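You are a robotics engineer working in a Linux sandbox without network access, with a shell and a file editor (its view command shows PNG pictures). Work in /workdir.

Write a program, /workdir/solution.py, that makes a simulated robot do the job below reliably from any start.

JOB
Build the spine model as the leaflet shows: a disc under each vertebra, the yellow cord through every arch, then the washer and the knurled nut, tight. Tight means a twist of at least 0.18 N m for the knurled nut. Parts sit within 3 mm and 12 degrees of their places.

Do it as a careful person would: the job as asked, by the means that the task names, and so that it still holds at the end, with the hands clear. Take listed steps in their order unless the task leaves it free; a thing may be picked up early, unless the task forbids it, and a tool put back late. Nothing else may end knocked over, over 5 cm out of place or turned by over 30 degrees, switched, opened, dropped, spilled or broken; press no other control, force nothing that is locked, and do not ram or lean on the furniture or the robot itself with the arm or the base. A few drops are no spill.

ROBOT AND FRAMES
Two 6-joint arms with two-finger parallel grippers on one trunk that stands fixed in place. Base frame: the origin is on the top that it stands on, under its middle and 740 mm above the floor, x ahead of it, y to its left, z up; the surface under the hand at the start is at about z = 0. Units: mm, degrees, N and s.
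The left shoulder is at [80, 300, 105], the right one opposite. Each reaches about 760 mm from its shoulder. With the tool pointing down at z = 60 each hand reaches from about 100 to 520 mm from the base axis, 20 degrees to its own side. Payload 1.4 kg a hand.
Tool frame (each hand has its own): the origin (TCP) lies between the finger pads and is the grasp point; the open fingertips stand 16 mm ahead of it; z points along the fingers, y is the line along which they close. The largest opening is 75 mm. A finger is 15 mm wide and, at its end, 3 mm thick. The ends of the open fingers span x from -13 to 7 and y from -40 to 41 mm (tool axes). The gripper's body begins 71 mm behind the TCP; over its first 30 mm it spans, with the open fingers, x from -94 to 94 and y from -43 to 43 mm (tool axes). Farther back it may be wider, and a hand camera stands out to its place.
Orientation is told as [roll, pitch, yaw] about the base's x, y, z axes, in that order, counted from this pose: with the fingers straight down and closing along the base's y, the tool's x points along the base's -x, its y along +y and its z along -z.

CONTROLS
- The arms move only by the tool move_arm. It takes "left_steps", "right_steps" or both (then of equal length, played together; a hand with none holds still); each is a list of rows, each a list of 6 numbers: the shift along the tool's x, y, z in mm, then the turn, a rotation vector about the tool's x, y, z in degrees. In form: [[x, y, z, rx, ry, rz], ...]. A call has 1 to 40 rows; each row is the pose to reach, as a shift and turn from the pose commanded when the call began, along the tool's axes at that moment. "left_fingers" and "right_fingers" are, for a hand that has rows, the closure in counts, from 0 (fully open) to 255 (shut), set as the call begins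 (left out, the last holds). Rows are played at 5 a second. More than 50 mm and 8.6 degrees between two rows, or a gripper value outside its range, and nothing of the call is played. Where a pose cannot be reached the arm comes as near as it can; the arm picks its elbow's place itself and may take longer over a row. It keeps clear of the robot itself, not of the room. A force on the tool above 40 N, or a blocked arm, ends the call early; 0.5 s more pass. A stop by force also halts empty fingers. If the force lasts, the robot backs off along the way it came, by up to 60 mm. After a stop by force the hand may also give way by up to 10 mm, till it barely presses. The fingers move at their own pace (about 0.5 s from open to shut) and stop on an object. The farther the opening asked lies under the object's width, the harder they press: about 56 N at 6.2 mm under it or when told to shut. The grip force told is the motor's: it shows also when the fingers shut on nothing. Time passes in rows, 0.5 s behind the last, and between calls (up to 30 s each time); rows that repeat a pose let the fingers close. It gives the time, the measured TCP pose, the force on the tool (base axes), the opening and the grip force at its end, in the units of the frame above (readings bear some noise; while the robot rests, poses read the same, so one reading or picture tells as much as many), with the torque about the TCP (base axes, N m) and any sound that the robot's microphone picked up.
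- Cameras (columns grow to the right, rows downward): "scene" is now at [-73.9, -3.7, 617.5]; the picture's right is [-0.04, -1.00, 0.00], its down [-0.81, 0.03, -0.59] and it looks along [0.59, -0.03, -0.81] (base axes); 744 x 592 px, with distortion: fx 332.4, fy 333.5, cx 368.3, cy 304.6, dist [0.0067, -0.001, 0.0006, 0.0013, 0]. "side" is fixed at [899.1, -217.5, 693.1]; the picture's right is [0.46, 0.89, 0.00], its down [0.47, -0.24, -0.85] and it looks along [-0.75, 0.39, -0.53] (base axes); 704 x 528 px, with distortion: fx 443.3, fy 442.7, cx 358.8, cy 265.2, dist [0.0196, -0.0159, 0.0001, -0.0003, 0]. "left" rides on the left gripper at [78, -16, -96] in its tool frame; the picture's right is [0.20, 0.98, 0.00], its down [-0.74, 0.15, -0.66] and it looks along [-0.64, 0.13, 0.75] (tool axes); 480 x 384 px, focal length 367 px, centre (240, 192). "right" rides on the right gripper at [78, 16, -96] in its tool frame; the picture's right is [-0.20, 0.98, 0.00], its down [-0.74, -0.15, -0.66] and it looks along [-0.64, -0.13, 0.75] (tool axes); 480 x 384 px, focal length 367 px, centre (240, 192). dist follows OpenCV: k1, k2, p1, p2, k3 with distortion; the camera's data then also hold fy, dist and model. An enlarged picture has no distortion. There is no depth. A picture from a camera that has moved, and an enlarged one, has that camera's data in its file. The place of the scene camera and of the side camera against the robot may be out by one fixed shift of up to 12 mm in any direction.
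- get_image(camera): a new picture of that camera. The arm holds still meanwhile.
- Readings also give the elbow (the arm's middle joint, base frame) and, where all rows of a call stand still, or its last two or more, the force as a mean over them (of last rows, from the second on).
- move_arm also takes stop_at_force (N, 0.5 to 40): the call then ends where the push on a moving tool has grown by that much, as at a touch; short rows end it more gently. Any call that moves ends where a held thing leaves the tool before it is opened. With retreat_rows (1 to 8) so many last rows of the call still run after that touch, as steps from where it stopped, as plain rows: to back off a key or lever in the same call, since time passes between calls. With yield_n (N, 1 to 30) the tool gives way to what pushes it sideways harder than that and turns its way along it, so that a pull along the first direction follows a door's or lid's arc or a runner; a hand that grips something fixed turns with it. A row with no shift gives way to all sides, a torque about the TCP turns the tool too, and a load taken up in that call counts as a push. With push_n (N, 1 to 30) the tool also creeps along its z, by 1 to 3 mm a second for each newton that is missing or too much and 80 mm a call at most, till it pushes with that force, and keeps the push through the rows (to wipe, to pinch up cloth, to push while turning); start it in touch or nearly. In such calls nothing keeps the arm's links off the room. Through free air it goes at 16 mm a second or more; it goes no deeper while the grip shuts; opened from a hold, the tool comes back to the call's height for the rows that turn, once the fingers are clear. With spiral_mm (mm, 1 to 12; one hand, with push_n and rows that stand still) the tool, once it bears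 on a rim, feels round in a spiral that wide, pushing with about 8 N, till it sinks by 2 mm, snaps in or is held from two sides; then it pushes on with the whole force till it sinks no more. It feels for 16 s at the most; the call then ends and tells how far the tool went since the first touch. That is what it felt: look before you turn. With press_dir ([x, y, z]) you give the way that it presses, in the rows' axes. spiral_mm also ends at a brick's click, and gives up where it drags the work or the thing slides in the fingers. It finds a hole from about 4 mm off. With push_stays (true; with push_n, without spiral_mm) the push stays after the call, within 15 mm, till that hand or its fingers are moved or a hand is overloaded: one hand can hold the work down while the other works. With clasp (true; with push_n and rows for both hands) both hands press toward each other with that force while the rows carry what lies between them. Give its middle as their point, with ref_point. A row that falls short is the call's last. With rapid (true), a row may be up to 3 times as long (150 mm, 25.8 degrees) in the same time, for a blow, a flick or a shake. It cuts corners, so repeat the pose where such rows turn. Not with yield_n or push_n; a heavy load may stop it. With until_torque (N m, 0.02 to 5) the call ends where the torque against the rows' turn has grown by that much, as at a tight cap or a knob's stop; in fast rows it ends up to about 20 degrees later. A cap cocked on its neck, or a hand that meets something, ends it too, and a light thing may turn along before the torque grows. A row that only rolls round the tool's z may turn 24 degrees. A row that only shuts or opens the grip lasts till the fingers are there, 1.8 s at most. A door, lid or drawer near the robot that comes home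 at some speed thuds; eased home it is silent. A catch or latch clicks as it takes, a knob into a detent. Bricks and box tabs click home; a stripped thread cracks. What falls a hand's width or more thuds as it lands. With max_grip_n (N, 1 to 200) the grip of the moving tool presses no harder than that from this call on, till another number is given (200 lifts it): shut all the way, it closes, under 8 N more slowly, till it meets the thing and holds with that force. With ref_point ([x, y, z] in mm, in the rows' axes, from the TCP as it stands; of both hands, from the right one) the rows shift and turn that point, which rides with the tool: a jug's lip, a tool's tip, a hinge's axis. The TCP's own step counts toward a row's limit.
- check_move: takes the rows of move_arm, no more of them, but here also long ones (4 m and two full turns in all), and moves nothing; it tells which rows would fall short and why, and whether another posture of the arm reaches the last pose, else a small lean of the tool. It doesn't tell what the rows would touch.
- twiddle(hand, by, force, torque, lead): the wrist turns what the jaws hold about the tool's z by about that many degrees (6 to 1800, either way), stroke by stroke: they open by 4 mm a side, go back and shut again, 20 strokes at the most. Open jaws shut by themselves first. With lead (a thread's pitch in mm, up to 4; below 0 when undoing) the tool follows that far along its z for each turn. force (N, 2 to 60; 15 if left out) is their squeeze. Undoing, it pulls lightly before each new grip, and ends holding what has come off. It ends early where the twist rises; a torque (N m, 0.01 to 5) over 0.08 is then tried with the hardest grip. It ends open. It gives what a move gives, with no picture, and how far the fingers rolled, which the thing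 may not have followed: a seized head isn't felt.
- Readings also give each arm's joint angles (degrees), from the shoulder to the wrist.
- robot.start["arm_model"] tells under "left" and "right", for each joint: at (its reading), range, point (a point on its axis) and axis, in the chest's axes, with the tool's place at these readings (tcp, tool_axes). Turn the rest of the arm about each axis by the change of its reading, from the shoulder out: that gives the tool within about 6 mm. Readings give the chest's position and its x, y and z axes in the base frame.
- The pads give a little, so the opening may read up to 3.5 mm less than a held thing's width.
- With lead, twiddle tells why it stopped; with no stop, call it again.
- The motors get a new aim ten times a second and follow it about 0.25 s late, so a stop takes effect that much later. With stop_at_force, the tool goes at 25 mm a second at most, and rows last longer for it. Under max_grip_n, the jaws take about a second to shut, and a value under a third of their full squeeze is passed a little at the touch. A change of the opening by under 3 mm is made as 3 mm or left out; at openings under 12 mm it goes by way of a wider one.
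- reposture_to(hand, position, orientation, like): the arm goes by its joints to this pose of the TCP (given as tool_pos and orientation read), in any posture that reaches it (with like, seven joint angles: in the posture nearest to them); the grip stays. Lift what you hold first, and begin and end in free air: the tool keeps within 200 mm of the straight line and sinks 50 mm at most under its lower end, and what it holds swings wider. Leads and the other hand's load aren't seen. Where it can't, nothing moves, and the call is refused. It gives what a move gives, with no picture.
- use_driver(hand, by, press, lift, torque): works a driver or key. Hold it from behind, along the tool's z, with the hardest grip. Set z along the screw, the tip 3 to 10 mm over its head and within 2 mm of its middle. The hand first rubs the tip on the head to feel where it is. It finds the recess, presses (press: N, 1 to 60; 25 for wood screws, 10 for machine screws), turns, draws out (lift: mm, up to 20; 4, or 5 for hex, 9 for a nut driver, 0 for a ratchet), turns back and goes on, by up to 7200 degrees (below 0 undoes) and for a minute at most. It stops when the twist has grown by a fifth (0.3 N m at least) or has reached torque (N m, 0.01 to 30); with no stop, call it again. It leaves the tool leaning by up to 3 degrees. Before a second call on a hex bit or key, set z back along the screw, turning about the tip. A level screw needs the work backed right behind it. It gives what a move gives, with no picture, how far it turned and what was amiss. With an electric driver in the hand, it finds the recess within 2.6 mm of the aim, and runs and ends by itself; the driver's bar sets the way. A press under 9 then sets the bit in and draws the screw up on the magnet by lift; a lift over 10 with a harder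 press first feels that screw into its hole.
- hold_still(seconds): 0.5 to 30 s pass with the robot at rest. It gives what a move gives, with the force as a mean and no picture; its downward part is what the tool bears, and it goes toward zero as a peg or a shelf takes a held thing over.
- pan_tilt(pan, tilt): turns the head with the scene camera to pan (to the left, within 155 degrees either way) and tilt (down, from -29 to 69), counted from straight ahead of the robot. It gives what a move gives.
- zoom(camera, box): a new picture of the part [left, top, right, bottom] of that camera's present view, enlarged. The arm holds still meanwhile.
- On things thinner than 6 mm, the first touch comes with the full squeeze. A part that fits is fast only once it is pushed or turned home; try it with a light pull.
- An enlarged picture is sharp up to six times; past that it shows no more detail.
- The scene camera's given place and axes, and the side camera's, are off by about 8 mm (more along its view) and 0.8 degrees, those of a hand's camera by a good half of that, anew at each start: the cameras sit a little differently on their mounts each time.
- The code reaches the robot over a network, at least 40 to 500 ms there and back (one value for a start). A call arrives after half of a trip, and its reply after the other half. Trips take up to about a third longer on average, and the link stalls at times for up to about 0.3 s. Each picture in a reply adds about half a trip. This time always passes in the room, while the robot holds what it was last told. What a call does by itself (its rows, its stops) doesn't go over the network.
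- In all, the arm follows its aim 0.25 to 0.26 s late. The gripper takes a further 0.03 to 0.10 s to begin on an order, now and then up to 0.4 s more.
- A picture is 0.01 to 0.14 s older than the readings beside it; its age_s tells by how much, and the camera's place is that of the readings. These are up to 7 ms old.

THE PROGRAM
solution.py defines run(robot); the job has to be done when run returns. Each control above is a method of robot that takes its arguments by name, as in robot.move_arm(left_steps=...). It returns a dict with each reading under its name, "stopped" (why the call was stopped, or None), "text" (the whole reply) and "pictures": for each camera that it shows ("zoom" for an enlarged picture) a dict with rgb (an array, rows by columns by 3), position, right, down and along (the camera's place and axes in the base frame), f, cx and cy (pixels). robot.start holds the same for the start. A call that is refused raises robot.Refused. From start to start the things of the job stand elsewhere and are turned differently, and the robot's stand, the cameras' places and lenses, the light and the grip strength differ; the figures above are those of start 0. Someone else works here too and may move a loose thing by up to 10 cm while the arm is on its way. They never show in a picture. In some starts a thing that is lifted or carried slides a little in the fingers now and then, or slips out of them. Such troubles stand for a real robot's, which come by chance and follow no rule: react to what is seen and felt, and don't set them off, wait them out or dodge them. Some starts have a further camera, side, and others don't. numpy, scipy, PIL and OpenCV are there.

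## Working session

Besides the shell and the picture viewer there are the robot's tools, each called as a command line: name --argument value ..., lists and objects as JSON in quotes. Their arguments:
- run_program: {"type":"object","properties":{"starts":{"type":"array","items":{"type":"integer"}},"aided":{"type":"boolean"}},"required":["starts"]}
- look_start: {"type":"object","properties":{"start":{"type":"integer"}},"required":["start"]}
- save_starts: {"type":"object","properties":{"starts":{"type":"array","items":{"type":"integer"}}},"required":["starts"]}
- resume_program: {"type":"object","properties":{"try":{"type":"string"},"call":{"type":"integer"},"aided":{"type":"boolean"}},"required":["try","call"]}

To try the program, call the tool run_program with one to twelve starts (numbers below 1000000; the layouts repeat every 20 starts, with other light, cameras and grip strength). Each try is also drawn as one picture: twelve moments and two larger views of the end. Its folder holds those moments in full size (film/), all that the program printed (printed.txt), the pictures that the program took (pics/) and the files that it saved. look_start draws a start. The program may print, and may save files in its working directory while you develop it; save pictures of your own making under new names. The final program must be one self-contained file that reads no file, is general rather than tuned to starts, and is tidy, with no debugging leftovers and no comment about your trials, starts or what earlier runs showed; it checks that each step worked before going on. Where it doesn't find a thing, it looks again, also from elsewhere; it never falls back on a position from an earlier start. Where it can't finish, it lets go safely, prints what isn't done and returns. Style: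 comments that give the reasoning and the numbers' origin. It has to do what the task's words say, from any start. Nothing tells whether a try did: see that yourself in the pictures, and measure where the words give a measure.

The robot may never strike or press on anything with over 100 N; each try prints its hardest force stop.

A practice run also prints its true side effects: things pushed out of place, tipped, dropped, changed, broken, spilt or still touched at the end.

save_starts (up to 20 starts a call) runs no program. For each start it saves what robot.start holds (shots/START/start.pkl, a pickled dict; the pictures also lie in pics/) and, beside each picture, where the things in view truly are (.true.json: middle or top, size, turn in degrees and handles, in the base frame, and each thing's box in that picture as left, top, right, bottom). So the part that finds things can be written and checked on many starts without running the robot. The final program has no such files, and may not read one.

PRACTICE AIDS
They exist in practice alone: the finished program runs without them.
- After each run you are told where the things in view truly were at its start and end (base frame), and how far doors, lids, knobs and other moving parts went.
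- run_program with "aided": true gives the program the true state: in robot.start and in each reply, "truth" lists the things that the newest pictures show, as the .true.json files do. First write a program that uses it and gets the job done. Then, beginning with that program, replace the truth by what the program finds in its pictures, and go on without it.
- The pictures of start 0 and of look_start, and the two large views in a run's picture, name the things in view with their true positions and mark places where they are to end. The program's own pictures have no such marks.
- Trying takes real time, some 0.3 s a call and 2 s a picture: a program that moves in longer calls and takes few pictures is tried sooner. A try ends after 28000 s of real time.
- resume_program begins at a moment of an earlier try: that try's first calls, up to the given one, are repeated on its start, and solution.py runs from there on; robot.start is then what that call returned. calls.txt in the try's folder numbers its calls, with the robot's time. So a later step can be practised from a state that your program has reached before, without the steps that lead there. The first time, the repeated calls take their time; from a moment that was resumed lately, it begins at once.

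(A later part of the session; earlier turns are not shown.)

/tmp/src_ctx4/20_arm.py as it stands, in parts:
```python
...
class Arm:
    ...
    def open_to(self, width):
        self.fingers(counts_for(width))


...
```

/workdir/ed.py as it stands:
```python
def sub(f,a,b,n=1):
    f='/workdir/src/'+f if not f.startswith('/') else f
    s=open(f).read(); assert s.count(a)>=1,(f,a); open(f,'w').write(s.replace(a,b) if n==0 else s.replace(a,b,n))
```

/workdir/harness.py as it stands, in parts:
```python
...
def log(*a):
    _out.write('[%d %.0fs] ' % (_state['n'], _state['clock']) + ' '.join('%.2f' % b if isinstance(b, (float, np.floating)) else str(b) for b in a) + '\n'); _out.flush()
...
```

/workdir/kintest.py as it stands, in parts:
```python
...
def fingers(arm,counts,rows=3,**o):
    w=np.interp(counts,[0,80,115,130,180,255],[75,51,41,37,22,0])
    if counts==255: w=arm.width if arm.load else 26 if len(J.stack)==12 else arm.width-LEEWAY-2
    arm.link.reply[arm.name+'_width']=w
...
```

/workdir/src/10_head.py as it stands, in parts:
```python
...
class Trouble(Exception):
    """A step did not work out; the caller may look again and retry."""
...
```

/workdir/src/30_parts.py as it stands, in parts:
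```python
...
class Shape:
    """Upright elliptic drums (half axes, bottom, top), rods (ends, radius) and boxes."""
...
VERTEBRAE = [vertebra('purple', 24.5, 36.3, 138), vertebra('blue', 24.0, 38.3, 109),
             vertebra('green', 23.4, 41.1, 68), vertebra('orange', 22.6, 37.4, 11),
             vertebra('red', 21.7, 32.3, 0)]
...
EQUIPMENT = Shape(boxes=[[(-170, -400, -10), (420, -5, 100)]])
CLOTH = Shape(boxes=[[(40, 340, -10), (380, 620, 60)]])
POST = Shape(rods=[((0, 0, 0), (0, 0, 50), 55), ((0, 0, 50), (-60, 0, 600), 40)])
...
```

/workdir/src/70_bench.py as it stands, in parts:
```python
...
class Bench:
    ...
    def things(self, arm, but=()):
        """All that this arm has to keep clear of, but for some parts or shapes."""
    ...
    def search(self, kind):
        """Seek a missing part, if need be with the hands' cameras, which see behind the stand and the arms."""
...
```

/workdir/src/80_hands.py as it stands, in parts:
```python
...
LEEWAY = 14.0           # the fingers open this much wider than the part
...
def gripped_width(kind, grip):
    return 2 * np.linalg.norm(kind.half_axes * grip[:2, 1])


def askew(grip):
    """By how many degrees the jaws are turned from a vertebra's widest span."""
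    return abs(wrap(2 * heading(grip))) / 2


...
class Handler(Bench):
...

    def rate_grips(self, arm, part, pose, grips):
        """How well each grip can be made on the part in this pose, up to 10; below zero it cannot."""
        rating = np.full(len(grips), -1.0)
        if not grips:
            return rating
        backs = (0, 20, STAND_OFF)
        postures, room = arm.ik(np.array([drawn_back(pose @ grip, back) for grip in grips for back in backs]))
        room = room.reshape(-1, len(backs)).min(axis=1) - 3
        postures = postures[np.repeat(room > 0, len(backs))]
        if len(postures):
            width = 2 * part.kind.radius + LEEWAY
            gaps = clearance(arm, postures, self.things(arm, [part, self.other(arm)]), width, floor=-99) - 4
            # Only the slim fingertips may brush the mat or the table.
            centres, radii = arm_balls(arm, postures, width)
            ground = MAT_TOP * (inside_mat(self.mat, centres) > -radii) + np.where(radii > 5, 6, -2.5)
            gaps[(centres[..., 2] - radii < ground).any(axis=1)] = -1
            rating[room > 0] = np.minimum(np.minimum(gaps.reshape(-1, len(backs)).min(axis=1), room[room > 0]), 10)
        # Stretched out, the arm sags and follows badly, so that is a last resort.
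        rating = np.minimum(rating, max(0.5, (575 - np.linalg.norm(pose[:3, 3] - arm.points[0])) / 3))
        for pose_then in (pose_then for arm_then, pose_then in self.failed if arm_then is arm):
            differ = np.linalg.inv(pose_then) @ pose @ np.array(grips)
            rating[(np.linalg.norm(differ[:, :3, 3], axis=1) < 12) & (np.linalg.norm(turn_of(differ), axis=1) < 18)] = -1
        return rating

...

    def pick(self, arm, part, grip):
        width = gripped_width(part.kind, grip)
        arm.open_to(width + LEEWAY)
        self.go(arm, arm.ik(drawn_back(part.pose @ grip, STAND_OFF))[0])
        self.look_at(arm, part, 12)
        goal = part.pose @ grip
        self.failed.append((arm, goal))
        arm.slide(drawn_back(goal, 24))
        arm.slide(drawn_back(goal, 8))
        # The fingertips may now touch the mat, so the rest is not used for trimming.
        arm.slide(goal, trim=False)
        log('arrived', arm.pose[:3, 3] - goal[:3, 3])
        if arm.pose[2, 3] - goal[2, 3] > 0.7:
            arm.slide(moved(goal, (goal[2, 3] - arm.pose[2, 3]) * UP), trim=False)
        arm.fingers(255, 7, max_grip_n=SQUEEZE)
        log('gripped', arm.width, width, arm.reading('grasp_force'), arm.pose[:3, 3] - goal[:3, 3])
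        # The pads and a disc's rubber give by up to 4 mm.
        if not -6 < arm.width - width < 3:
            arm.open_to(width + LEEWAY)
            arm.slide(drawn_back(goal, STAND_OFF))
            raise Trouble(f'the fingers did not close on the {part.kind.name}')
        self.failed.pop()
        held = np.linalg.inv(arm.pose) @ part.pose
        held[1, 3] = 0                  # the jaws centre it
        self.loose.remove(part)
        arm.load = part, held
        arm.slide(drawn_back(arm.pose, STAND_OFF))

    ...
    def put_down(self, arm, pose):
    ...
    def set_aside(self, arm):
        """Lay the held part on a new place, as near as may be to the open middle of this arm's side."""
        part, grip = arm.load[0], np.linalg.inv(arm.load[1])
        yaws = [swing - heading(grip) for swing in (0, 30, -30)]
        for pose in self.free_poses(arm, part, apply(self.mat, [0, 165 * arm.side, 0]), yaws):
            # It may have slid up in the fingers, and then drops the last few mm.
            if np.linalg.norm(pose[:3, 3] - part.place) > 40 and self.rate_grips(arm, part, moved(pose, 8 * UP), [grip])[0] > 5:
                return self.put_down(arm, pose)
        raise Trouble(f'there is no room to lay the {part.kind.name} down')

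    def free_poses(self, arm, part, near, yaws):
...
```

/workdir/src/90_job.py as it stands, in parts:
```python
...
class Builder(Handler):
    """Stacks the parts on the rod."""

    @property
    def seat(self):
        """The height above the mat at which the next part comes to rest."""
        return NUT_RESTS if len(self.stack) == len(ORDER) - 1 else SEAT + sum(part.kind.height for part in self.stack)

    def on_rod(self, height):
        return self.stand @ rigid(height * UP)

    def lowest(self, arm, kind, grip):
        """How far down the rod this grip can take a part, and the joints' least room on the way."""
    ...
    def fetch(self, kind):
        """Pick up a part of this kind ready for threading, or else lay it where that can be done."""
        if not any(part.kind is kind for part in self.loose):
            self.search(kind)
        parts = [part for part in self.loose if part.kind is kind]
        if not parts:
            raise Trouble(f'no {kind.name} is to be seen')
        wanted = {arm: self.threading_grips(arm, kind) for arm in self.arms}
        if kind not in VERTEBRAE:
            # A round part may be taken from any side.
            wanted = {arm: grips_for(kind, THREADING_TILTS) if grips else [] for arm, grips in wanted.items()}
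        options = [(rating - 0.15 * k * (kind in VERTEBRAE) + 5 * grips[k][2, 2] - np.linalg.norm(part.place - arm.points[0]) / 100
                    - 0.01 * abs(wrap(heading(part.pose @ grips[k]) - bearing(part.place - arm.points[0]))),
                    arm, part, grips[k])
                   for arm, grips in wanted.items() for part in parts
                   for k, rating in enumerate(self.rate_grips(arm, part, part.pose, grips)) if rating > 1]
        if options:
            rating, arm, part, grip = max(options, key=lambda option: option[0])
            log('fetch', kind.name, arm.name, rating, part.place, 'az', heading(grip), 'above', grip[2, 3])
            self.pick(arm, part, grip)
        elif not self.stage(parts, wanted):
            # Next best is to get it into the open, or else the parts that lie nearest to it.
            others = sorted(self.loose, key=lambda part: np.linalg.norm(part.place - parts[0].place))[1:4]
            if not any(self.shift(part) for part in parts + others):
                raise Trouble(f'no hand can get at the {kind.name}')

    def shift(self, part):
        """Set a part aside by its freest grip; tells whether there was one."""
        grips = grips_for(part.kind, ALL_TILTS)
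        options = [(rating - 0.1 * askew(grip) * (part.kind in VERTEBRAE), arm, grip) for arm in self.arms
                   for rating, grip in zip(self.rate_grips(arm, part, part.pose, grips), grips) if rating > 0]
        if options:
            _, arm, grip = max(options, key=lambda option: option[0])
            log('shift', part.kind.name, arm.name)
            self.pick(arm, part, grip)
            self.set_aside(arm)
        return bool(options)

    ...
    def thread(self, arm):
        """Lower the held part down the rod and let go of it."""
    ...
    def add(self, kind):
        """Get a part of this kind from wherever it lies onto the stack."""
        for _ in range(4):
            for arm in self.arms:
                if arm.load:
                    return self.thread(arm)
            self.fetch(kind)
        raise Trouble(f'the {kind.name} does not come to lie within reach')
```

View /tmp/a.png

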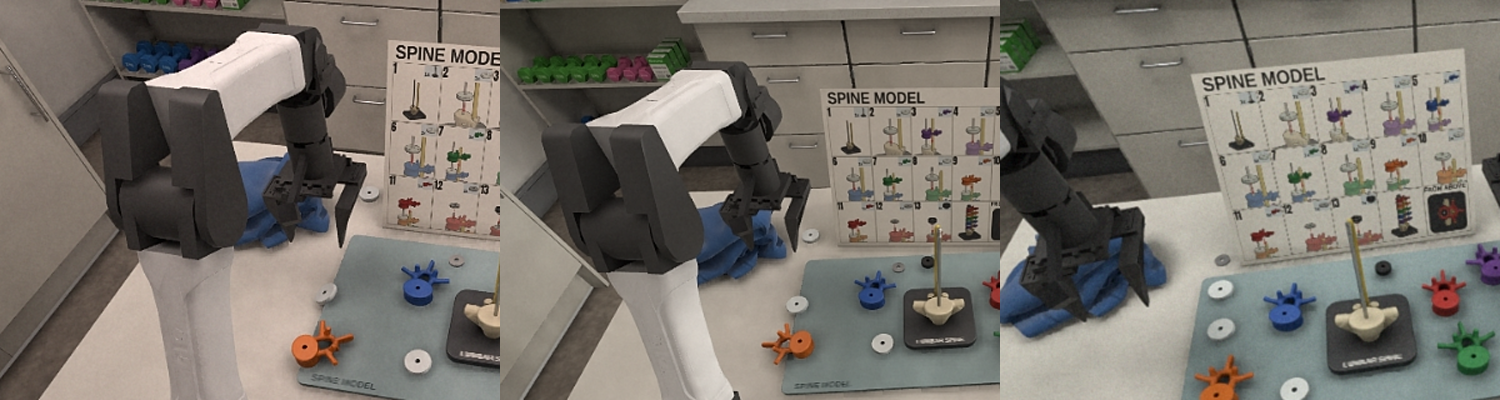

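```bash
cd /workdir && python3 - <<'E'
from ed import sub
sub('30_parts.py','CLOTH = Shape(boxes=[[(40, 340, -10), (380, 620, 60)]])','CLOTH = Shape(rods=[((190, 425, -10), (210, 425, -10), 120)])')
f='80_hands.py'
sub(f,'''    def rate_grips(self, arm, part, pose, grips):
        """How well each grip can be made on the part in this pose, up to 10; below zero it cannot."""''','''    def rate_grips(self, arm, part, pose, grips, leeway=LEEWAY):
        """How well each grip can be made on the part in this pose, up to 10; below zero it cannot.

        With less leeway for the fingers, the hand may also come closer to other things.
        """''')
sub(f,'2 * part.kind.radius + LEEWAY','2 * part.kind.radius + leeway')
sub(f,'width, floor=-99) - 4','width, floor=-99) + 10 - leeway')
sub(f,'''    def pick(self, arm, part, grip):
        width = gripped_width(part.kind, grip)
        arm.open_to(width + LEEWAY)''','''    def pick(self, arm, part, grip, leeway=LEEWAY):
        width = gripped_width(part.kind, grip)
        arm.open_to(width + leeway)''')
sub(f,'            arm.open_to(width + LEEWAY)','            arm.open_to(width + leeway)')
f='90_job.py'
sub(f,'''            others = sorted(self.loose, key=lambda part: np.linalg.norm(part.place - parts[0].place))[1:4]
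            if not any(self.shift(part) for part in parts + others):''','''            others = sorted(self.loose, key=lambda part: np.linalg.norm(part.place - parts[0].place))[1:4]
            if not any(self.shift(part, leeway) for part in parts + others for leeway in (LEEWAY, LEEWAY / 2)):''')
sub(f,'def shift(self, part):','def shift(self, part, leeway):')
sub(f,'zip(self.rate_grips(arm, part, part.pose, grips), grips) if rating > 0]','zip(self.rate_grips(arm, part, part.pose, grips, leeway), grips) if rating > 0]')
sub(f,'''            log('shift', part.kind.name, arm.name)
            self.pick(arm, part, grip)''','''            log('shift', part.kind.name, arm.name, leeway)
            self.pick(arm, part, grip, leeway)''')
E
./kt | grep -e shift -e TROUBLE -e 'layout 0;' -e 'layout 4;'; python3 build.py dev
```

```text
 layout 0;stage purple r;stage orange l;cpu 15;
 layout 4;stage purple r;stage blue l;stage orange l;stage red l;cpu 21;
 layout 5;shift purple right 14.00;stage purple r;cpu 16;
 layout 9;stage orange l;shift disc left 7.00;TROUBLE the fingers did not close on the disc;shift disc left 7.00;TROUBLE the fingers did not close on the disc;shift disc left 7.00;TROUBLE the fingers did not close on the disc;shift disc left 7.00;TROUBLE the fingers did not close on the disc;shift disc left 7.00;TROUBLE the fingers did not close on the disc;shift disc left 7.00;TROUBLE the fingers did not close on the disc;shift washer left 14.00;TROUBLE there is no room to lay the washer down;  out of range left;TROUBLE the left arm cannot reach along its way;FAILED the left arm cannot reach along its way;cpu 21;
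 layout 13;shift disc left 7.00;TROUBLE the fingers did not close on the disc;shift washer left 14.00;TROUBLE there is no room to lay the washer down;  out of range left;TROUBLE the left arm cannot reach along its way;TROUBLE the left arm finds no free way;FAILED the left arm finds no free way;cpu 47;
2117 lines
```

```bash
cd /workdir && python3 - <<'E'
from ed import sub
f='90_job.py'
sub(f,'''    """Stacks the parts on the rod."""
''','''    """Stacks the parts on the rod."""

    next_up = None          # the part that was last picked up to be threaded
''')
sub(f,'''        if not any(part.kind is kind for part in self.loose):
            self.search(kind)
''','''        self.next_up = None
        if not any(part.kind is kind for part in self.loose):
            self.search(kind)
''')
sub(f,'''            self.pick(arm, part, grip)
        elif not''','''            self.next_up = part
            self.pick(arm, part, grip)
        elif not''')
sub(f,'''                if arm.load:
                    return self.thread(arm)
''','''                if arm.load and arm.load[0] is self.next_up:
                    return self.thread(arm)
                if arm.load:
                    self.set_aside(arm)
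''')
sub(f,'''        options = [(rating - 0.1 * askew(grip) * (part.kind in VERTEBRAE), arm, grip) for arm in self.arms
                   for rating, grip in zip(self.rate_grips(arm, part, part.pose, grips, leeway), grips) if rating > 0]''','''        options = [(rating - 0.1 * askew(grip) * (part.kind in VERTEBRAE) - grip[2, 0], arm, grip) for arm in self.arms
                   for rating, grip in zip(self.rate_grips(arm, part, part.pose, grips, leeway), grips) if rating > 0]''')
sub('80_hands.py','''        raise Trouble(f'there is no room to lay the {part.kind.name} down')
''','''        self.put_down(arm, part.pose)
''')
sub('/workdir/kintest.py','arm.width-LEEWAY-2','arm.width-12')
E
python3 kintest.py 9 13 | cut -c1-100; python3 build.py dev
```

```text
== layout 9 stand [304.53  -2.87] parts 12
[0] stage orange vertebra left [254.46 238.5   10.5 ] 91.00 -> [255.84 233.91  10.  ] 51.37 grip [-0
[0] shift disc left 7.00
cpu 13
== layout 13 stand [332.5   11.78] parts 12
[0] shift disc left 7.00
cpu 13
2123 lines
```

run_program --starts '[1,5]'

```text
start 1: the program ran to its end; ended at 817 s after 455 calls; force stops 0; side effects: none; picture: runs/032_start1/film.png
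truly, at the start (base frame, mm): spine stand middle [349.0, -18.0, 129.0], turned -85.0 degrees; spinal disc middle [281.0, 96.0, 14.0], turned -85.0 degrees; purple vertebra middle [477.0, -218.0, 22.0], turned -75.0 degrees; spinal disc middle [376.0, 210.0, 14.0], turned -85.0 degrees; blue vertebra middle [412.0, 108.0, 22.0], turned -95.0 degrees; spinal disc middle [452.0, 207.0, 14.0], turned -85.0 degrees; green vertebra middle [273.0, -156.0, 22.0], turned 176.0 degrees; spinal disc middle [289.0, -289.0, 14.0], turned 172.0 degrees; orange vertebra middle [248.0, 187.0, 22.0], turned 20.0 degrees; spinal disc middle [368.0, -249.0, 14.0], turned -85.0 degrees; red vertebra middle [420.0, -137.0, 22.0], turned -91.0 degrees; thick washer middle [475.0, 69.0, 12.0], turned -85.0 degrees; knurled nut middle [502.0, -103.0, 18.0], turned -77.0 degrees; muscle stimulator middle [375.0, -382.0, 59.0], turned 5.0 degrees; blue shorts middle [517.0, 439.0, 33.0], its own corners (two of the hem, then the upper outer ends) [[568.0, 435.0, 1.0], [551.0, 553.0, 1.0], [442.0, 556.0, 5.0], [430.0, 405.0, 3.0]], the middle of its top edge [491.0, 515.0, 1.0], 19% lying open; green lead middle [513.0, -458.0, 13.0]
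truly, at the end (base frame, mm): spine stand middle [349.0, -18.0, 129.0], turned -85.0 degrees; spinal disc middle [197.0, 479.0, 19.0], turned 14.0 degrees; purple vertebra middle [363.0, -19.0, 92.0], turned -89.0 degrees; spinal disc middle [337.0, -19.0, 76.0], turned -107.0 degrees; blue vertebra middle [412.0, 108.0, 22.0], turned -95.0 degrees; spinal disc middle [452.0, 207.0, 14.0], turned -85.0 degrees; green vertebra middle [266.0, -155.0, 22.0], turned 163.0 degrees; spinal disc middle [289.0, -289.0, 14.0], turned 172.0 degrees; orange vertebra middle [248.0, 187.0, 22.0], turned 20.0 degrees; spinal disc middle [327.0, -217.0, 14.0], turned -138.0 degrees; red vertebra middle [420.0, -137.0, 22.0], turned -91.0 degrees; thick washer middle [475.0, 69.0, 12.0], turned -85.0 degrees; knurled nut middle [502.0, -103.0, 18.0], turned -77.0 degrees; green plug middle [285.0, -479.0, 17.0], turned 96.0 degrees; yellow plug middle [288.0, -510.0, 17.0], turned 96.0 degrees; black plug middle [291.0, -541.0, 17.0], turned 99.0 degrees
Not done: the disc does not come over the rod. Still to go on: disc, blue vertebra, disc, green vertebra, disc, orange vertebra, disc, red vertebra, washer, nut; the nut is not tight.

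start 5: the program ran to its end; ended at 1360 s after 708 calls; force stops 0; side effects: none; picture: runs/032_start5/film.png
truly, at the start (base frame, mm): spine stand middle [279.0, 3.0, 129.0], turned -90.0 degrees; spinal disc middle [222.0, 123.0, 14.0], turned -90.0 degrees; purple vertebra middle [398.0, -231.0, 22.0], turned 80.0 degrees; spinal disc middle [327.0, 228.0, 14.0], turned -90.0 degrees; blue vertebra middle [353.0, 124.0, 22.0], turned -100.0 degrees; spinal disc middle [396.0, 254.0, 14.0], turned -44.0 degrees; green vertebra middle [229.0, -136.0, 22.0], turned -85.0 degrees; spinal disc middle [210.0, -238.0, 14.0], turned -106.0 degrees; orange vertebra middle [228.0, 212.0, 22.0], turned -98.0 degrees; spinal disc middle [277.0, -229.0, 14.0], turned -90.0 degrees; red vertebra middle [339.0, -121.0, 22.0], turned -96.0 degrees; thick washer middle [412.0, 78.0, 12.0], turned -90.0 degrees; knurled nut middle [439.0, -109.0, 18.0], turned -96.0 degrees; muscle stimulator middle [289.0, -390.0, 59.0], turned 1.0 degrees; blue shorts middle [491.0, 418.0, 33.0], its own corners (two of the hem, then the upper outer ends) [[542.0, 410.0, 1.0], [534.0, 530.0, 1.0], [425.0, 541.0, 5.0], [402.0, 391.0, 3.0]], the middle of its top edge [472.0, 496.0, 1.0], 19% lying open; suction unit middle [549.0, -386.0, 59.0], turned 1.0 degrees
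truly, at the end (base frame, mm): spine stand middle [279.0, 3.0, 129.0], turned -90.0 degrees; spinal disc middle [268.0, 4.0, 107.0], turned -65.0 degrees; purple vertebra middle [294.0, 5.0, 91.0], turned -88.0 degrees; spinal disc middle [267.0, 3.0, 168.0], turned -109.0 degrees; blue vertebra middle [294.0, 1.0, 122.0], turned -95.0 degrees; spinal disc middle [302.0, 167.0, 14.0], turned 51.0 degrees; green vertebra middle [294.0, 2.0, 153.0], turned -93.0 degrees; spinal disc middle [268.0, 4.0, 76.0], turned -28.0 degrees; orange vertebra middle [294.0, 3.0, 184.0], turned -91.0 degrees; spinal disc middle [268.0, 4.0, 138.0], turned -27.0 degrees; red vertebra middle [339.0, -121.0, 22.0], turned -96.0 degrees; thick washer middle [412.0, 78.0, 12.0], turned -90.0 degrees; knurled nut middle [439.0, -109.0, 18.0], turned -96.0 degrees; green plug middle [192.0, -480.0, 17.0], turned 91.0 degrees; yellow plug middle [192.0, -511.0, 17.0], turned 91.0 degrees; black plug middle [193.0, -542.0, 17.0], turned 95.0 degrees
Not done: the rod is not where it was. Still to go on: disc, red vertebra, washer, nut; the nut is not tight.
```

```bash
cd /workdir; wc -l src/*.py; ls runs | tail
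```

```text
    90 src/10_head.py
   251 src/20_arm.py
   130 src/30_parts.py
   123 src/40_space.py
   468 src/50_vision.py
    58 src/60_calibration.py
   282 src/70_bench.py
   177 src/80_hands.py
   250 src/90_job.py
   161 src/92_nut.py
    66 src/95_run.py
  2056 total
024_start3
025_start3
026_start3
027_start3
028_start3
029_start3
030_start3
031_start3
032_start1
032_start5
```

```bash
cd /workdir; cat src/10_head.py src/20_arm.py src/30_parts.py
```

```text
"""Build the spine model: discs and vertebrae onto the rod, then washer and nut.

Units are mm, degrees, N and N m; poses are 4 x 4 matrices in the base frame.
"""
from contextlib import suppress
from functools import cached_property

import cv2
import numpy as np
from scipy import ndimage
from scipy.optimize import least_squares
from scipy.spatial import cKDTree
from scipy.spatial.distance import cdist
from scipy.spatial.transform import Rotation

UP = np.array([0.0, 0.0, 1.0])


class Trouble(Exception):
    """A step did not work out; the caller may look again and retry."""


# ---------------------------------------------------------------- geometry

def unit(v):
    return v / np.maximum(np.linalg.norm(v, axis=-1, keepdims=True), 1e-9)


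def wrap(angle):
    return (angle + 180.0) % 360.0 - 180.0


def level(azimuth):
    """The horizontal unit vector with this azimuth."""
    a = np.radians(azimuth)
    return np.stack([np.cos(a), np.sin(a), 0 * a], axis=-1)


def bearing(v):
    return np.degrees(np.arctan2(v[1], v[0]))


def rigid(shift=(0, 0, 0), turn=(0, 0, 0)):
    """The pose with this shift and rotation vector."""
    pose = np.eye(4)
    pose[:3, :3] = Rotation.from_rotvec(turn, degrees=True).as_matrix()
    pose[:3, 3] = shift
    return pose


def turn_of(pose):
    return Rotation.from_matrix(pose[..., :3, :3]).as_rotvec(degrees=True)


def apply(pose, points):
    return np.asarray(points, float) @ pose[:3, :3].T + pose[:3, 3]


def moved(pose, shift):
    return rigid(shift) @ pose


def turned(pose, turn, centre):
    """The pose after a turn about a point, both given in the base frame."""
    return rigid(centre, turn) @ rigid(-np.asarray(centre)) @ pose


def tool_pose(position, roll_pitch_yaw):
    pose = rigid(position)
    pose[:3, :3] = Rotation.from_euler('xyz', roll_pitch_yaw, degrees=True).as_matrix() * [-1, 1, -1]
    return pose


def hand_pose(position, tilt, azimuth):
    """Jaws closing level; the fingers lean from straight down toward the azimuth."""
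    return tool_pose(position, [0, -tilt, azimuth])


def heading(pose):
    """The azimuth of a hand's pose."""
    return wrap(bearing(pose[:3, 1]) - 90)


def between(start, end, count):
    """Poses on the straight way from start to end, both included."""
    turn = turn_of(end @ np.linalg.inv(start))
    shift = end[:3, 3] - start[:3, 3]
    return np.array([moved(turned(start, s * turn, start[:3, 3]), s * shift)
                     for s in np.linspace(0, 1, count)])


# -------------------------------------------------------------------- arms

JOINTS = [0, 1, 3, 4, 5, 6]     # the third of the seven listed joints is a dummy
# Friction leaves a motor this far behind its aim, and a link is a further PLAY behind
# its motor (degrees; measured by reversing each joint and watching with the hand camera).
LAG = np.array([0.2, 0.4, 0.4, 0.7, 0.5, 0.4])
PLAY = np.array([0.15, 0.0, 0.0, 0.05, 0.13, 0.1])
# N m for each radian that a motor is kept from its aim (from the force read while pressing).
STIFFNESS = np.array([80.0, 80.0, 80.0, 10.0, 10.0, 10.0])


class Link:
    """The connection to the robot; it keeps the newest readings."""

    def __init__(self, robot):
        self.robot = robot
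        self.reply = robot.start

    def call(self, control, **arguments):
        try:
            reply = getattr(self.robot, control)(**arguments)
        except self.robot.Refused as refusal:
            raise Trouble(f'{control} was refused: {refusal}') from None
        self.reply = {**self.reply, 'stopped': None, **reply}
        return reply


class Arm:
    """Kinematics and motion of one arm, in true joint angles.

    The true angles differ from the read ones by an offset that the calibration finds.
    Commands lead the wanted angles by the friction lag, so the soft arm keeps to its path.
    """

    def __init__(self, link, name):
        self.link, self.name = link, name
        self.side = 1 if name == 'left' else -1
        start = link.robot.start
        model = start['arm_model'][name]
        chest = rigid(start['chest position'])
        chest[:3, :3] = np.transpose(start['chest axes'])
        self.home = np.array(model['at'])[JOINTS]
        self.range = np.array(model['range'])[JOINTS]
        self.points = apply(chest, np.array(model['point'])[JOINTS])
        self.axes = unit(np.array(model['axis'])[JOINTS] @ chest[:3, :3].T)
        tool = rigid(model['tcp'])
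        tool[:3, :3] = Rotation.from_matrix(np.transpose(model['tool_axes'])).as_matrix()
        self.tool = chest @ tool
        self.twists = np.zeros((6, 4, 4))
        self.twists[:, :3, :3] = np.cross(np.eye(3), self.axes[:, None])
        self.twists[:, :3, 3] = np.cross(self.points, self.axes)
        self.offset = np.zeros(6)       # true minus read angles
        self.bias = np.zeros(6)         # middle of the friction band
        self.lag = LAG.copy()           # half its width
        self.doubt = np.tile(np.diag([0.4, 0.2]) ** 2, (6, 1, 1))       # covariance of these two
        self.lean = np.zeros(6)         # where in that band each command stands, -1 to 1
        self.slack = np.zeros(6)        # how far each link trails its motor
        self.load = None                # the held part and its pose in the tool frame
        self.read = self.motor_angles()
        self.command, self.aim = None, self.q

    def links(self, q):
        """How each link has moved from the model's posture; q may hold many postures."""
        turn = np.radians(q - self.home)[..., None, None]
        out = np.eye(4) + np.sin(turn) * self.twists + (1 - np.cos(turn)) * (self.twists @ self.twists)
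        for j in range(1, 6):
            out[..., j, :, :] = out[..., j - 1, :, :] @ out[..., j, :, :]
        return out

    def fk(self, q):
        return self.links(q)[..., 5, :, :] @ self.tool

    def rates(self, links):
        """The TCP's shift and the tool's turn for a radian of each joint."""
        axes = np.einsum('njab,jb->nja', links[..., :3, :3], self.axes)
        points = np.einsum('njab,jb->nja', links[..., :3, :3], self.points) + links[..., :3, 3]
        return np.cross(axes, (links[:, 5] @ self.tool)[:, None, :3, 3] - points), axes

    def toward(self, q, goal, damping):
        """A damped least-squares step from postures toward poses, and by how much they miss these."""
        links = self.links(q)
        now = links[:, 5] @ self.tool
        # A radian counts like 200 mm, about the length of the hand.
        miss = np.c_[goal[:, :3, 3] - now[:, :3, 3], 200 * np.radians(turn_of(goal @ np.linalg.inv(now)))]
        shifts, axes = self.rates(links)
        rates = np.concatenate([shifts, 200 * axes], axis=2)
        step = np.linalg.solve(rates @ rates.transpose(0, 2, 1) + damping ** 2 * np.eye(6), rates @ miss[..., None])
        return np.degrees(step[..., 0]), miss

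    def ik(self, poses, seed=None):
        """Postures for the poses, and how many degrees each stays inside the joint ranges."""
        goal = np.reshape(poses, (-1, 4, 4))
        q = np.tile(self.home if seed is None else seed, (len(goal), 1))
        if seed is None:
            away = (goal[:, :3, 3] - 150 * goal[:, :3, 2] - self.points[0]).T
            q[:, 0] = bearing(away) * np.sign(self.axes[0, 2])
            q[:, 5] = wrap(bearing(away) - bearing(goal[:, :3, 1].T) + 90) * np.sign(-self.axes[5, 2])
        for _ in range(40):
            step, miss = self.toward(q, goal, 5)
            if np.abs(miss).max() < 0.005:
                break
            q += step * np.minimum(1, 20 / (np.abs(step).max(axis=1, keepdims=True) + 1e-9))
        room = np.where(np.abs(miss).max(axis=1) < 0.3, self.room(q), -99.0)
        return (q, room) if np.ndim(poses) == 3 else (q[0], room[0])

    def room(self, q):
        """Degrees left to the nearest joint limit, for the true and for the read angles."""
        low = self.range[:, 0] + np.maximum(self.offset, 0)
        high = self.range[:, 1] + np.minimum(self.offset, 0)
        return np.minimum(q - low, high - q).min(axis=-1)

    def reading(self, what):
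        return self.link.reply[f'{self.name}_{what}']

    def motor_angles(self):
        """The joints' readings (good to 1 mrad), bettered by that of the tool's pose (good to 0.1 mm)."""
        angles = np.array(self.reading('joint angles'))[JOINTS]
        pose = tool_pose(self.reading('tool_pos'), self.reading('orientation'))
        return angles + self.toward(angles[None], pose[None], 100)[0][0]

    @property
    def q(self):
        return self.read - self.slack + self.offset

    @property
    def pose(self):
        return self.fk(self.q)

    @property
    def width(self):
        return self.reading('width')

    def update(self):
        read = self.motor_angles()
        self.slack = np.clip(self.slack + read - self.read, -PLAY, PLAY)
        self.read = read

    def resync(self):
        """Make the commanded pose known again, which a cut-short call leaves open."""
        self.update()
        here = self.fk(self.read)
        angles = Rotation.from_matrix(here[:3, :3] * [-1, 1, -1]).as_euler('xyz', degrees=True)
        self.command = self.read.copy()
        try:
            self.link.call('reposture_to', hand=self.name, position=here[:3, 3].tolist(),
                           orientation=angles.tolist(), like=np.insert(self.read, 2, 0).tolist())
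        except Trouble:
            # Refused close to the other arm; then the command is still about one lag ahead.
            self.command += self.bias + self.lean * self.lag
        self.update()
        self.lean = np.clip((self.command - self.read - self.bias) / self.lag, -1, 1)
        self.aim = self.q

    def play(self, path, trim=True, **options):
        """Run through the postures, a row each.

        With trim, what is left of the error corrects later commands; it must be off
        whenever the hand may bear on something, or the push would keep growing.
        """
        if self.command is None:
            self.resync()
        commands, before = [], self.q
        for q in path:
            # A joint that turns back by 0.1 degree has its command cross the whole band.
            self.lean = np.clip(self.lean + (q - self.aim) / 0.05, -1, 1)
            self.aim = q
            commands.append(q - self.offset + self.bias + self.lean * (self.lag + PLAY))
        rows, last = [], self.command
        for command in commands:
            step = np.linalg.inv(self.fk(last)) @ self.fk(command)
            parts = int(max(np.linalg.norm(step[:3, 3]) / 48, np.linalg.norm(turn_of(step)) / 8.2)) + 1
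            rows.extend(np.linspace(last, command, parts + 1)[1:])
            last = command
        # A row's turn is told from the call's start, so a call must stay well under 180 degrees.
        while rows:
            steps = np.linalg.inv(self.fk(self.command)) @ self.fk(np.array(rows[:40]))
            turns = turn_of(steps)
            count = np.argmax(np.r_[np.linalg.norm(turns, axis=1) > 150, True])
            steps = np.c_[steps[:, :3, 3], turns][:count]
            reply = self.link.call('move_arm', **{self.name + '_steps': steps.tolist()}, **options)
            self.command, rows = rows[count - 1], rows[count:]
            self.update()
            why = reply['stopped'] or next((key for key in reply if 'out of reach' in key), None)
            if why:
                self.resync()
                raise Trouble(f'the {self.name} arm stopped: {why}')
        # Bias and lag drift with the posture, by about 0.2 and 0.06 degree over 40 degrees.
        self.doubt += np.diag([0.2, 0.06]) ** 2 * (np.abs(self.q - before).max() + 1) / 40
        if trim:
            self.trim()

    def trim(self):
        """Share the error left on each joint between its bias and its lag (a Kalman step)."""
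        weights = np.c_[np.ones(6), self.lean] * (np.abs(self.lean) > 0.99)[:, None]
        spread = np.einsum('jab,jb->ja', self.doubt, weights)
        gain = spread / ((spread * weights).sum(axis=1, keepdims=True) + 0.03 ** 2)
        log('trim', self.name, self.q, self.lean, self.command - self.read, self.aim - self.q)
        change = gain * (self.aim - self.q)[:, None]
        # One odd reading must not spoil a lag; with the elbow nearly straight they are all odd.
        lag = np.clip(self.lag + np.clip(change[:, 1], -0.12, 0.12) * (self.q[2] > 50), 0.03, 1.4)
        self.bias = np.clip(self.bias + (change * weights).sum(axis=1) - self.lean * (lag - self.lag), -2.5, 2.5)
        self.lag = lag
        self.doubt -= gain[:, :, None] * spread[:, None, :]
        self.aim = self.q

    def follow(self, postures, speed=150.0, **options):
        """Go through the postures at about this many mm/s, easing in and out."""
        way = np.vstack([self.aim, postures])
        poses = self.fk(way)
        steps = np.linalg.inv(poses[:-1]) @ poses[1:]
        # A degree of the hand or of a joint takes as long as 5 or 3.5 mm of travel.
        length = np.max([np.linalg.norm(steps[:, :3, 3], axis=1), 5 * np.linalg.norm(turn_of(steps), axis=1),
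                         3.5 * np.abs(np.diff(way, axis=0)).max(axis=1)], axis=0)
        along = np.r_[0, np.cumsum(length + 1e-6)]
        count = int(along[-1] / (0.2 * speed)) + 1
        pace = np.convolve(np.ones(count), [1, 1, 1] if along[-1] > 10 else [1])
        at = along[-1] * np.cumsum(pace) / pace.sum()
        self.play(np.array([np.interp(at, along, joint) for joint in way.T]).T, **options)

    def line(self, goal):
        """Postures along the straight way to a pose."""
        postures, room = self.ik(between(self.fk(self.aim), goal, 9)[1:], self.aim)
        if room.min() < 0.5:
            raise Trouble(f'the {self.name} arm cannot reach along its way')
        return postures

    def slide(self, goal, speed=80.0, **options):
        self.follow(self.line(goal), speed, **options)

    def press(self, pose, force):
        """Bear straight down on what the tool meets in this pose; the soft joints act as springs."""
        q = self.line(pose)[-1]
        levers = self.rates(self.links(q[None]))[0][0, :, 2] / 1000
        self.follow([q, q - np.degrees(force * levers / STIFFNESS)], 25, trim=False)

    def fingers(self, counts, rows=3, **options):
        """Work the fingers while the arm holds its command."""
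        if self.command is None:
            self.resync()
        self.link.call('move_arm', **{self.name + '_steps': [[0] * 6] * rows,
                                      self.name + '_fingers': int(counts)}, **options)
        self.update()

    def open_to(self, width):
        self.fingers(counts_for(width))


def counts_for(width):
    """The crank makes the opening a curved function of the counts (read off the gripper)."""
    return int(np.interp(width, [0, 22, 37, 41, 51, 75], [255, 180, 130, 115, 80, 0]))

# ------------------------------------------------------------------ shapes

# Sizes were measured in enlarged pictures. A part's origin is the bottom of its hole;
# a vertebra's x axis points to its arch. The stand's origin is under the rod, on the
# mat, and its x axis points to the cord.
MAT_TOP, MAT_HALF = 10.0, np.array([150.0, 270.0])
ROD_RADIUS, ROD_TOP, SEAT = 3.0, 238.0, 62.0
THREAD_RADIUS, THREAD_START, PITCH = 2.7, 220.0, 1.0
NUT_RESTS = ROD_TOP - 11        # the nut slides this far down before its thread takes
CORD_RADIUS, CORD_TOP, CORD_BEHIND = 5.0, 216.0, 30.5
CORD_TIP = np.array([CORD_BEHIND, 0, CORD_TOP])
BASE_HALF, BASE_TOP, BASE_BEHIND = 65.0, 12.0, 12.5


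class Shape:
    """Upright elliptic drums (half axes, bottom, top), rods (ends, radius) and boxes."""

    def __init__(self, drums=(), rods=(), boxes=()):
        self.drums, self.boxes = drums, [np.array(box, float) for box in boxes]
        self.starts, self.ends, self.radii = (np.array([rod[k] for rod in rods], float) for k in range(3))
        corners = [[s * a, s * b, z] for a, b, *heights in drums for z in heights for s in (-1, 1)]
        corners += [end + s * r for *ends, r in zip(self.starts, self.ends, self.radii)
                    for end in ends for s in (-1, 1)]
        corners += [corner for box in self.boxes for corner in box]
        self.low, self.high = np.min(corners, axis=0), np.max(corners, axis=0)

    def distance(self, p):
        """Distance of points from the surface, below zero inside."""
        found = []
        for a, b, bottom, top in self.drums:
            radial = np.hypot(p[:, 0], p[:, 1]) * (1 - 1 / (np.hypot(p[:, 0] / a, p[:, 1] / b) + 1e-9))
            found.append(beyond(np.c_[radial, np.maximum(bottom - p[:, 2], p[:, 2] - top)]))
        for low, high in self.boxes:
            found.append(beyond(np.maximum(low - p, p - high)))
        if len(self.radii):
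            along = self.ends - self.starts
            apart = p[:, None] - self.starts
            share = np.clip((apart * along).sum(axis=2) / ((along ** 2).sum(axis=1) + 1e-9), 0, 1)
            found.append((np.linalg.norm(apart - share[..., None] * along, axis=2) - self.radii).min(axis=1))
        return np.min(found, axis=0)

    @cached_property
    def balls(self):
        """Balls (centre, radius) that stand for the shape where it is carried or hides something."""
        ring = level(np.arange(0, 360, 22.5))
        out = [[*spot, r] for start, end, r in zip(self.starts, self.ends, self.radii)
               for spot in np.linspace(start, end, int(np.linalg.norm(end - start) / (1.5 * r)) + 2)]
        for a, b, bottom, top in self.drums:
            r = min(a, (top - bottom) / 2)
            out += [[*(spot * [a - 2, b - 2, 0] + z * UP), 2] for z in (bottom + 2, top - 2) for spot in ring]
            out += [[*(spot * [a - r, b - r, 0] + (top - r) * UP), r] for spot in ring[::2]]
        return np.array(out)


def beyond(gaps):
    return np.linalg.norm(np.maximum(gaps, 0), axis=-1) + np.minimum(gaps.max(axis=-1), 0)


class Kind:
    """A sort of part. Its body is made of convex pieces, each a list of rings (inset, z)."""

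    def __init__(self, name, half_axes, pieces, tone, rods=(), hole=3.75, hue=None):
        self.name, self.half_axes, self.pieces = name, np.array(half_axes), pieces
        self.tone, self.hole, self.hue = np.array(tone, np.float32), hole, hue
        self.radius, self.height = half_axes[1], pieces[-1][-1][1]
        self.shape = Shape([(*(self.half_axes - min(rings)[0]), rings[0][1], rings[-1][1]) for rings in pieces], rods)


def hue_tone(hue):
    """Weights of the log colour channels under which this hue stands out."""
    return 0.8 * np.cos(np.radians(2 * hue - np.array([0, 120, 240])))


def vertebra(colour, half_width, wing, hue):
    rods = [((44, 0, 10), (67, 0, 7), 3.3), ((44, 0, 10), (67, 0, 13), 3.3)]
    for s in (-1, 1):
        joint = (28, 15.7 * s, 14)
        rods += [((12, 14 * s, 14), joint, 3.5), (joint, (44, 0, 10), 5), (joint, (34, wing * s, 16), 3.5),
                 (joint, (39.6, 15.8 * s, 24), 3.9), ((44, 4 * s, 10), (44, 9 * s, 7), 3.5)]
    body = [[(1, 0), (0, 1.5), (2.5, 11.5)], [(2.5, 11.5), (0, 21.5), (1, 23)]]
    return Kind(colour + ' vertebra', (18.3, half_width), body, hue_tone(hue), rods, hue=hue)


DISC = Kind('disc', (20.5, 20.5), [[(2, 0), (0.5, 2), (0, 4), (0.5, 6), (2, 8)]], (0.6, 0.2, 0.2))
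WASHER = Kind('washer', (13, 13), [[(0, 0), (0, 4)]], (0, 0, 0))
NUT = Kind('nut', (13.7, 13.7), [[(5.7, 0), (5.7, 4)], [(1, 4), (0, 5), (0, 14), (1, 15)]], (-0.33,) * 3, hole=3.3)
# From the bottom up, as the leaflet numbers them; the hue is OpenCV's, 0 to 180.
VERTEBRAE = [vertebra('purple', 24.5, 36.3, 138), vertebra('blue', 24.0, 38.3, 109),
             vertebra('green', 23.4, 41.1, 68), vertebra('orange', 22.6, 37.4, 11),
             vertebra('red', 21.7, 32.3, 0)]
ORDER = [kind for bone in VERTEBRAE for kind in (DISC, bone)] + [WASHER, NUT]

ROD = Shape(rods=[((0, 0, SEAT), (0, 0, ROD_TOP - 1), ROD_RADIUS)])
CORD = Shape(rods=[((CORD_BEHIND, 0, SEAT - 15), (CORD_BEHIND, 0, CORD_TOP - CORD_RADIUS), CORD_RADIUS)])
PEDESTAL = Shape(drums=[(24, 28, 0, SEAT)], rods=[((8, -33, 43), (8, 33, 43), 13)],
                 boxes=[[(BASE_BEHIND - BASE_HALF, -BASE_HALF, 0), (BASE_BEHIND + BASE_HALF, BASE_HALF, BASE_TOP)]])

# What stands round the job. The leaflet (A3, on two fins) and the equipment have their origins at
# the foot of the side that faces the mat; the cloth is in the mat's frame, the post in the robot's.
LEAFLET_LEAN = 30.0
LEAFLET = Shape(boxes=[[(-2, -210, 0), (6, 210, 305)], [(0, -160, 0), (130, 160, 230)]])
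EQUIPMENT = Shape(boxes=[[(-170, -400, -10), (420, -5, 100)]])
CLOTH = Shape(rods=[((190, 425, -10), (210, 425, -10), 120)])
POST = Shape(rods=[((0, 0, 0), (0, 0, 50), 55), ((0, 0, 50), (-60, 0, 600), 40)])


class Part:
    def __init__(self, kind, pose):
        self.kind, self.pose = kind, pose

    @property
    def place(self):
        return self.pose[:3, 3]

    @property
    def top(self):
        return apply(self.pose, self.kind.height * UP)

    def with_top(self, top):
        return Part(self.kind, moved(self.pose, top - self.top))

    @property
    def yaw(self):
        return bearing(self.pose[:3, 0])

    @property
    def slope(self):
        return np.degrees(np.arccos(min(1, self.pose[2, 2])))
```

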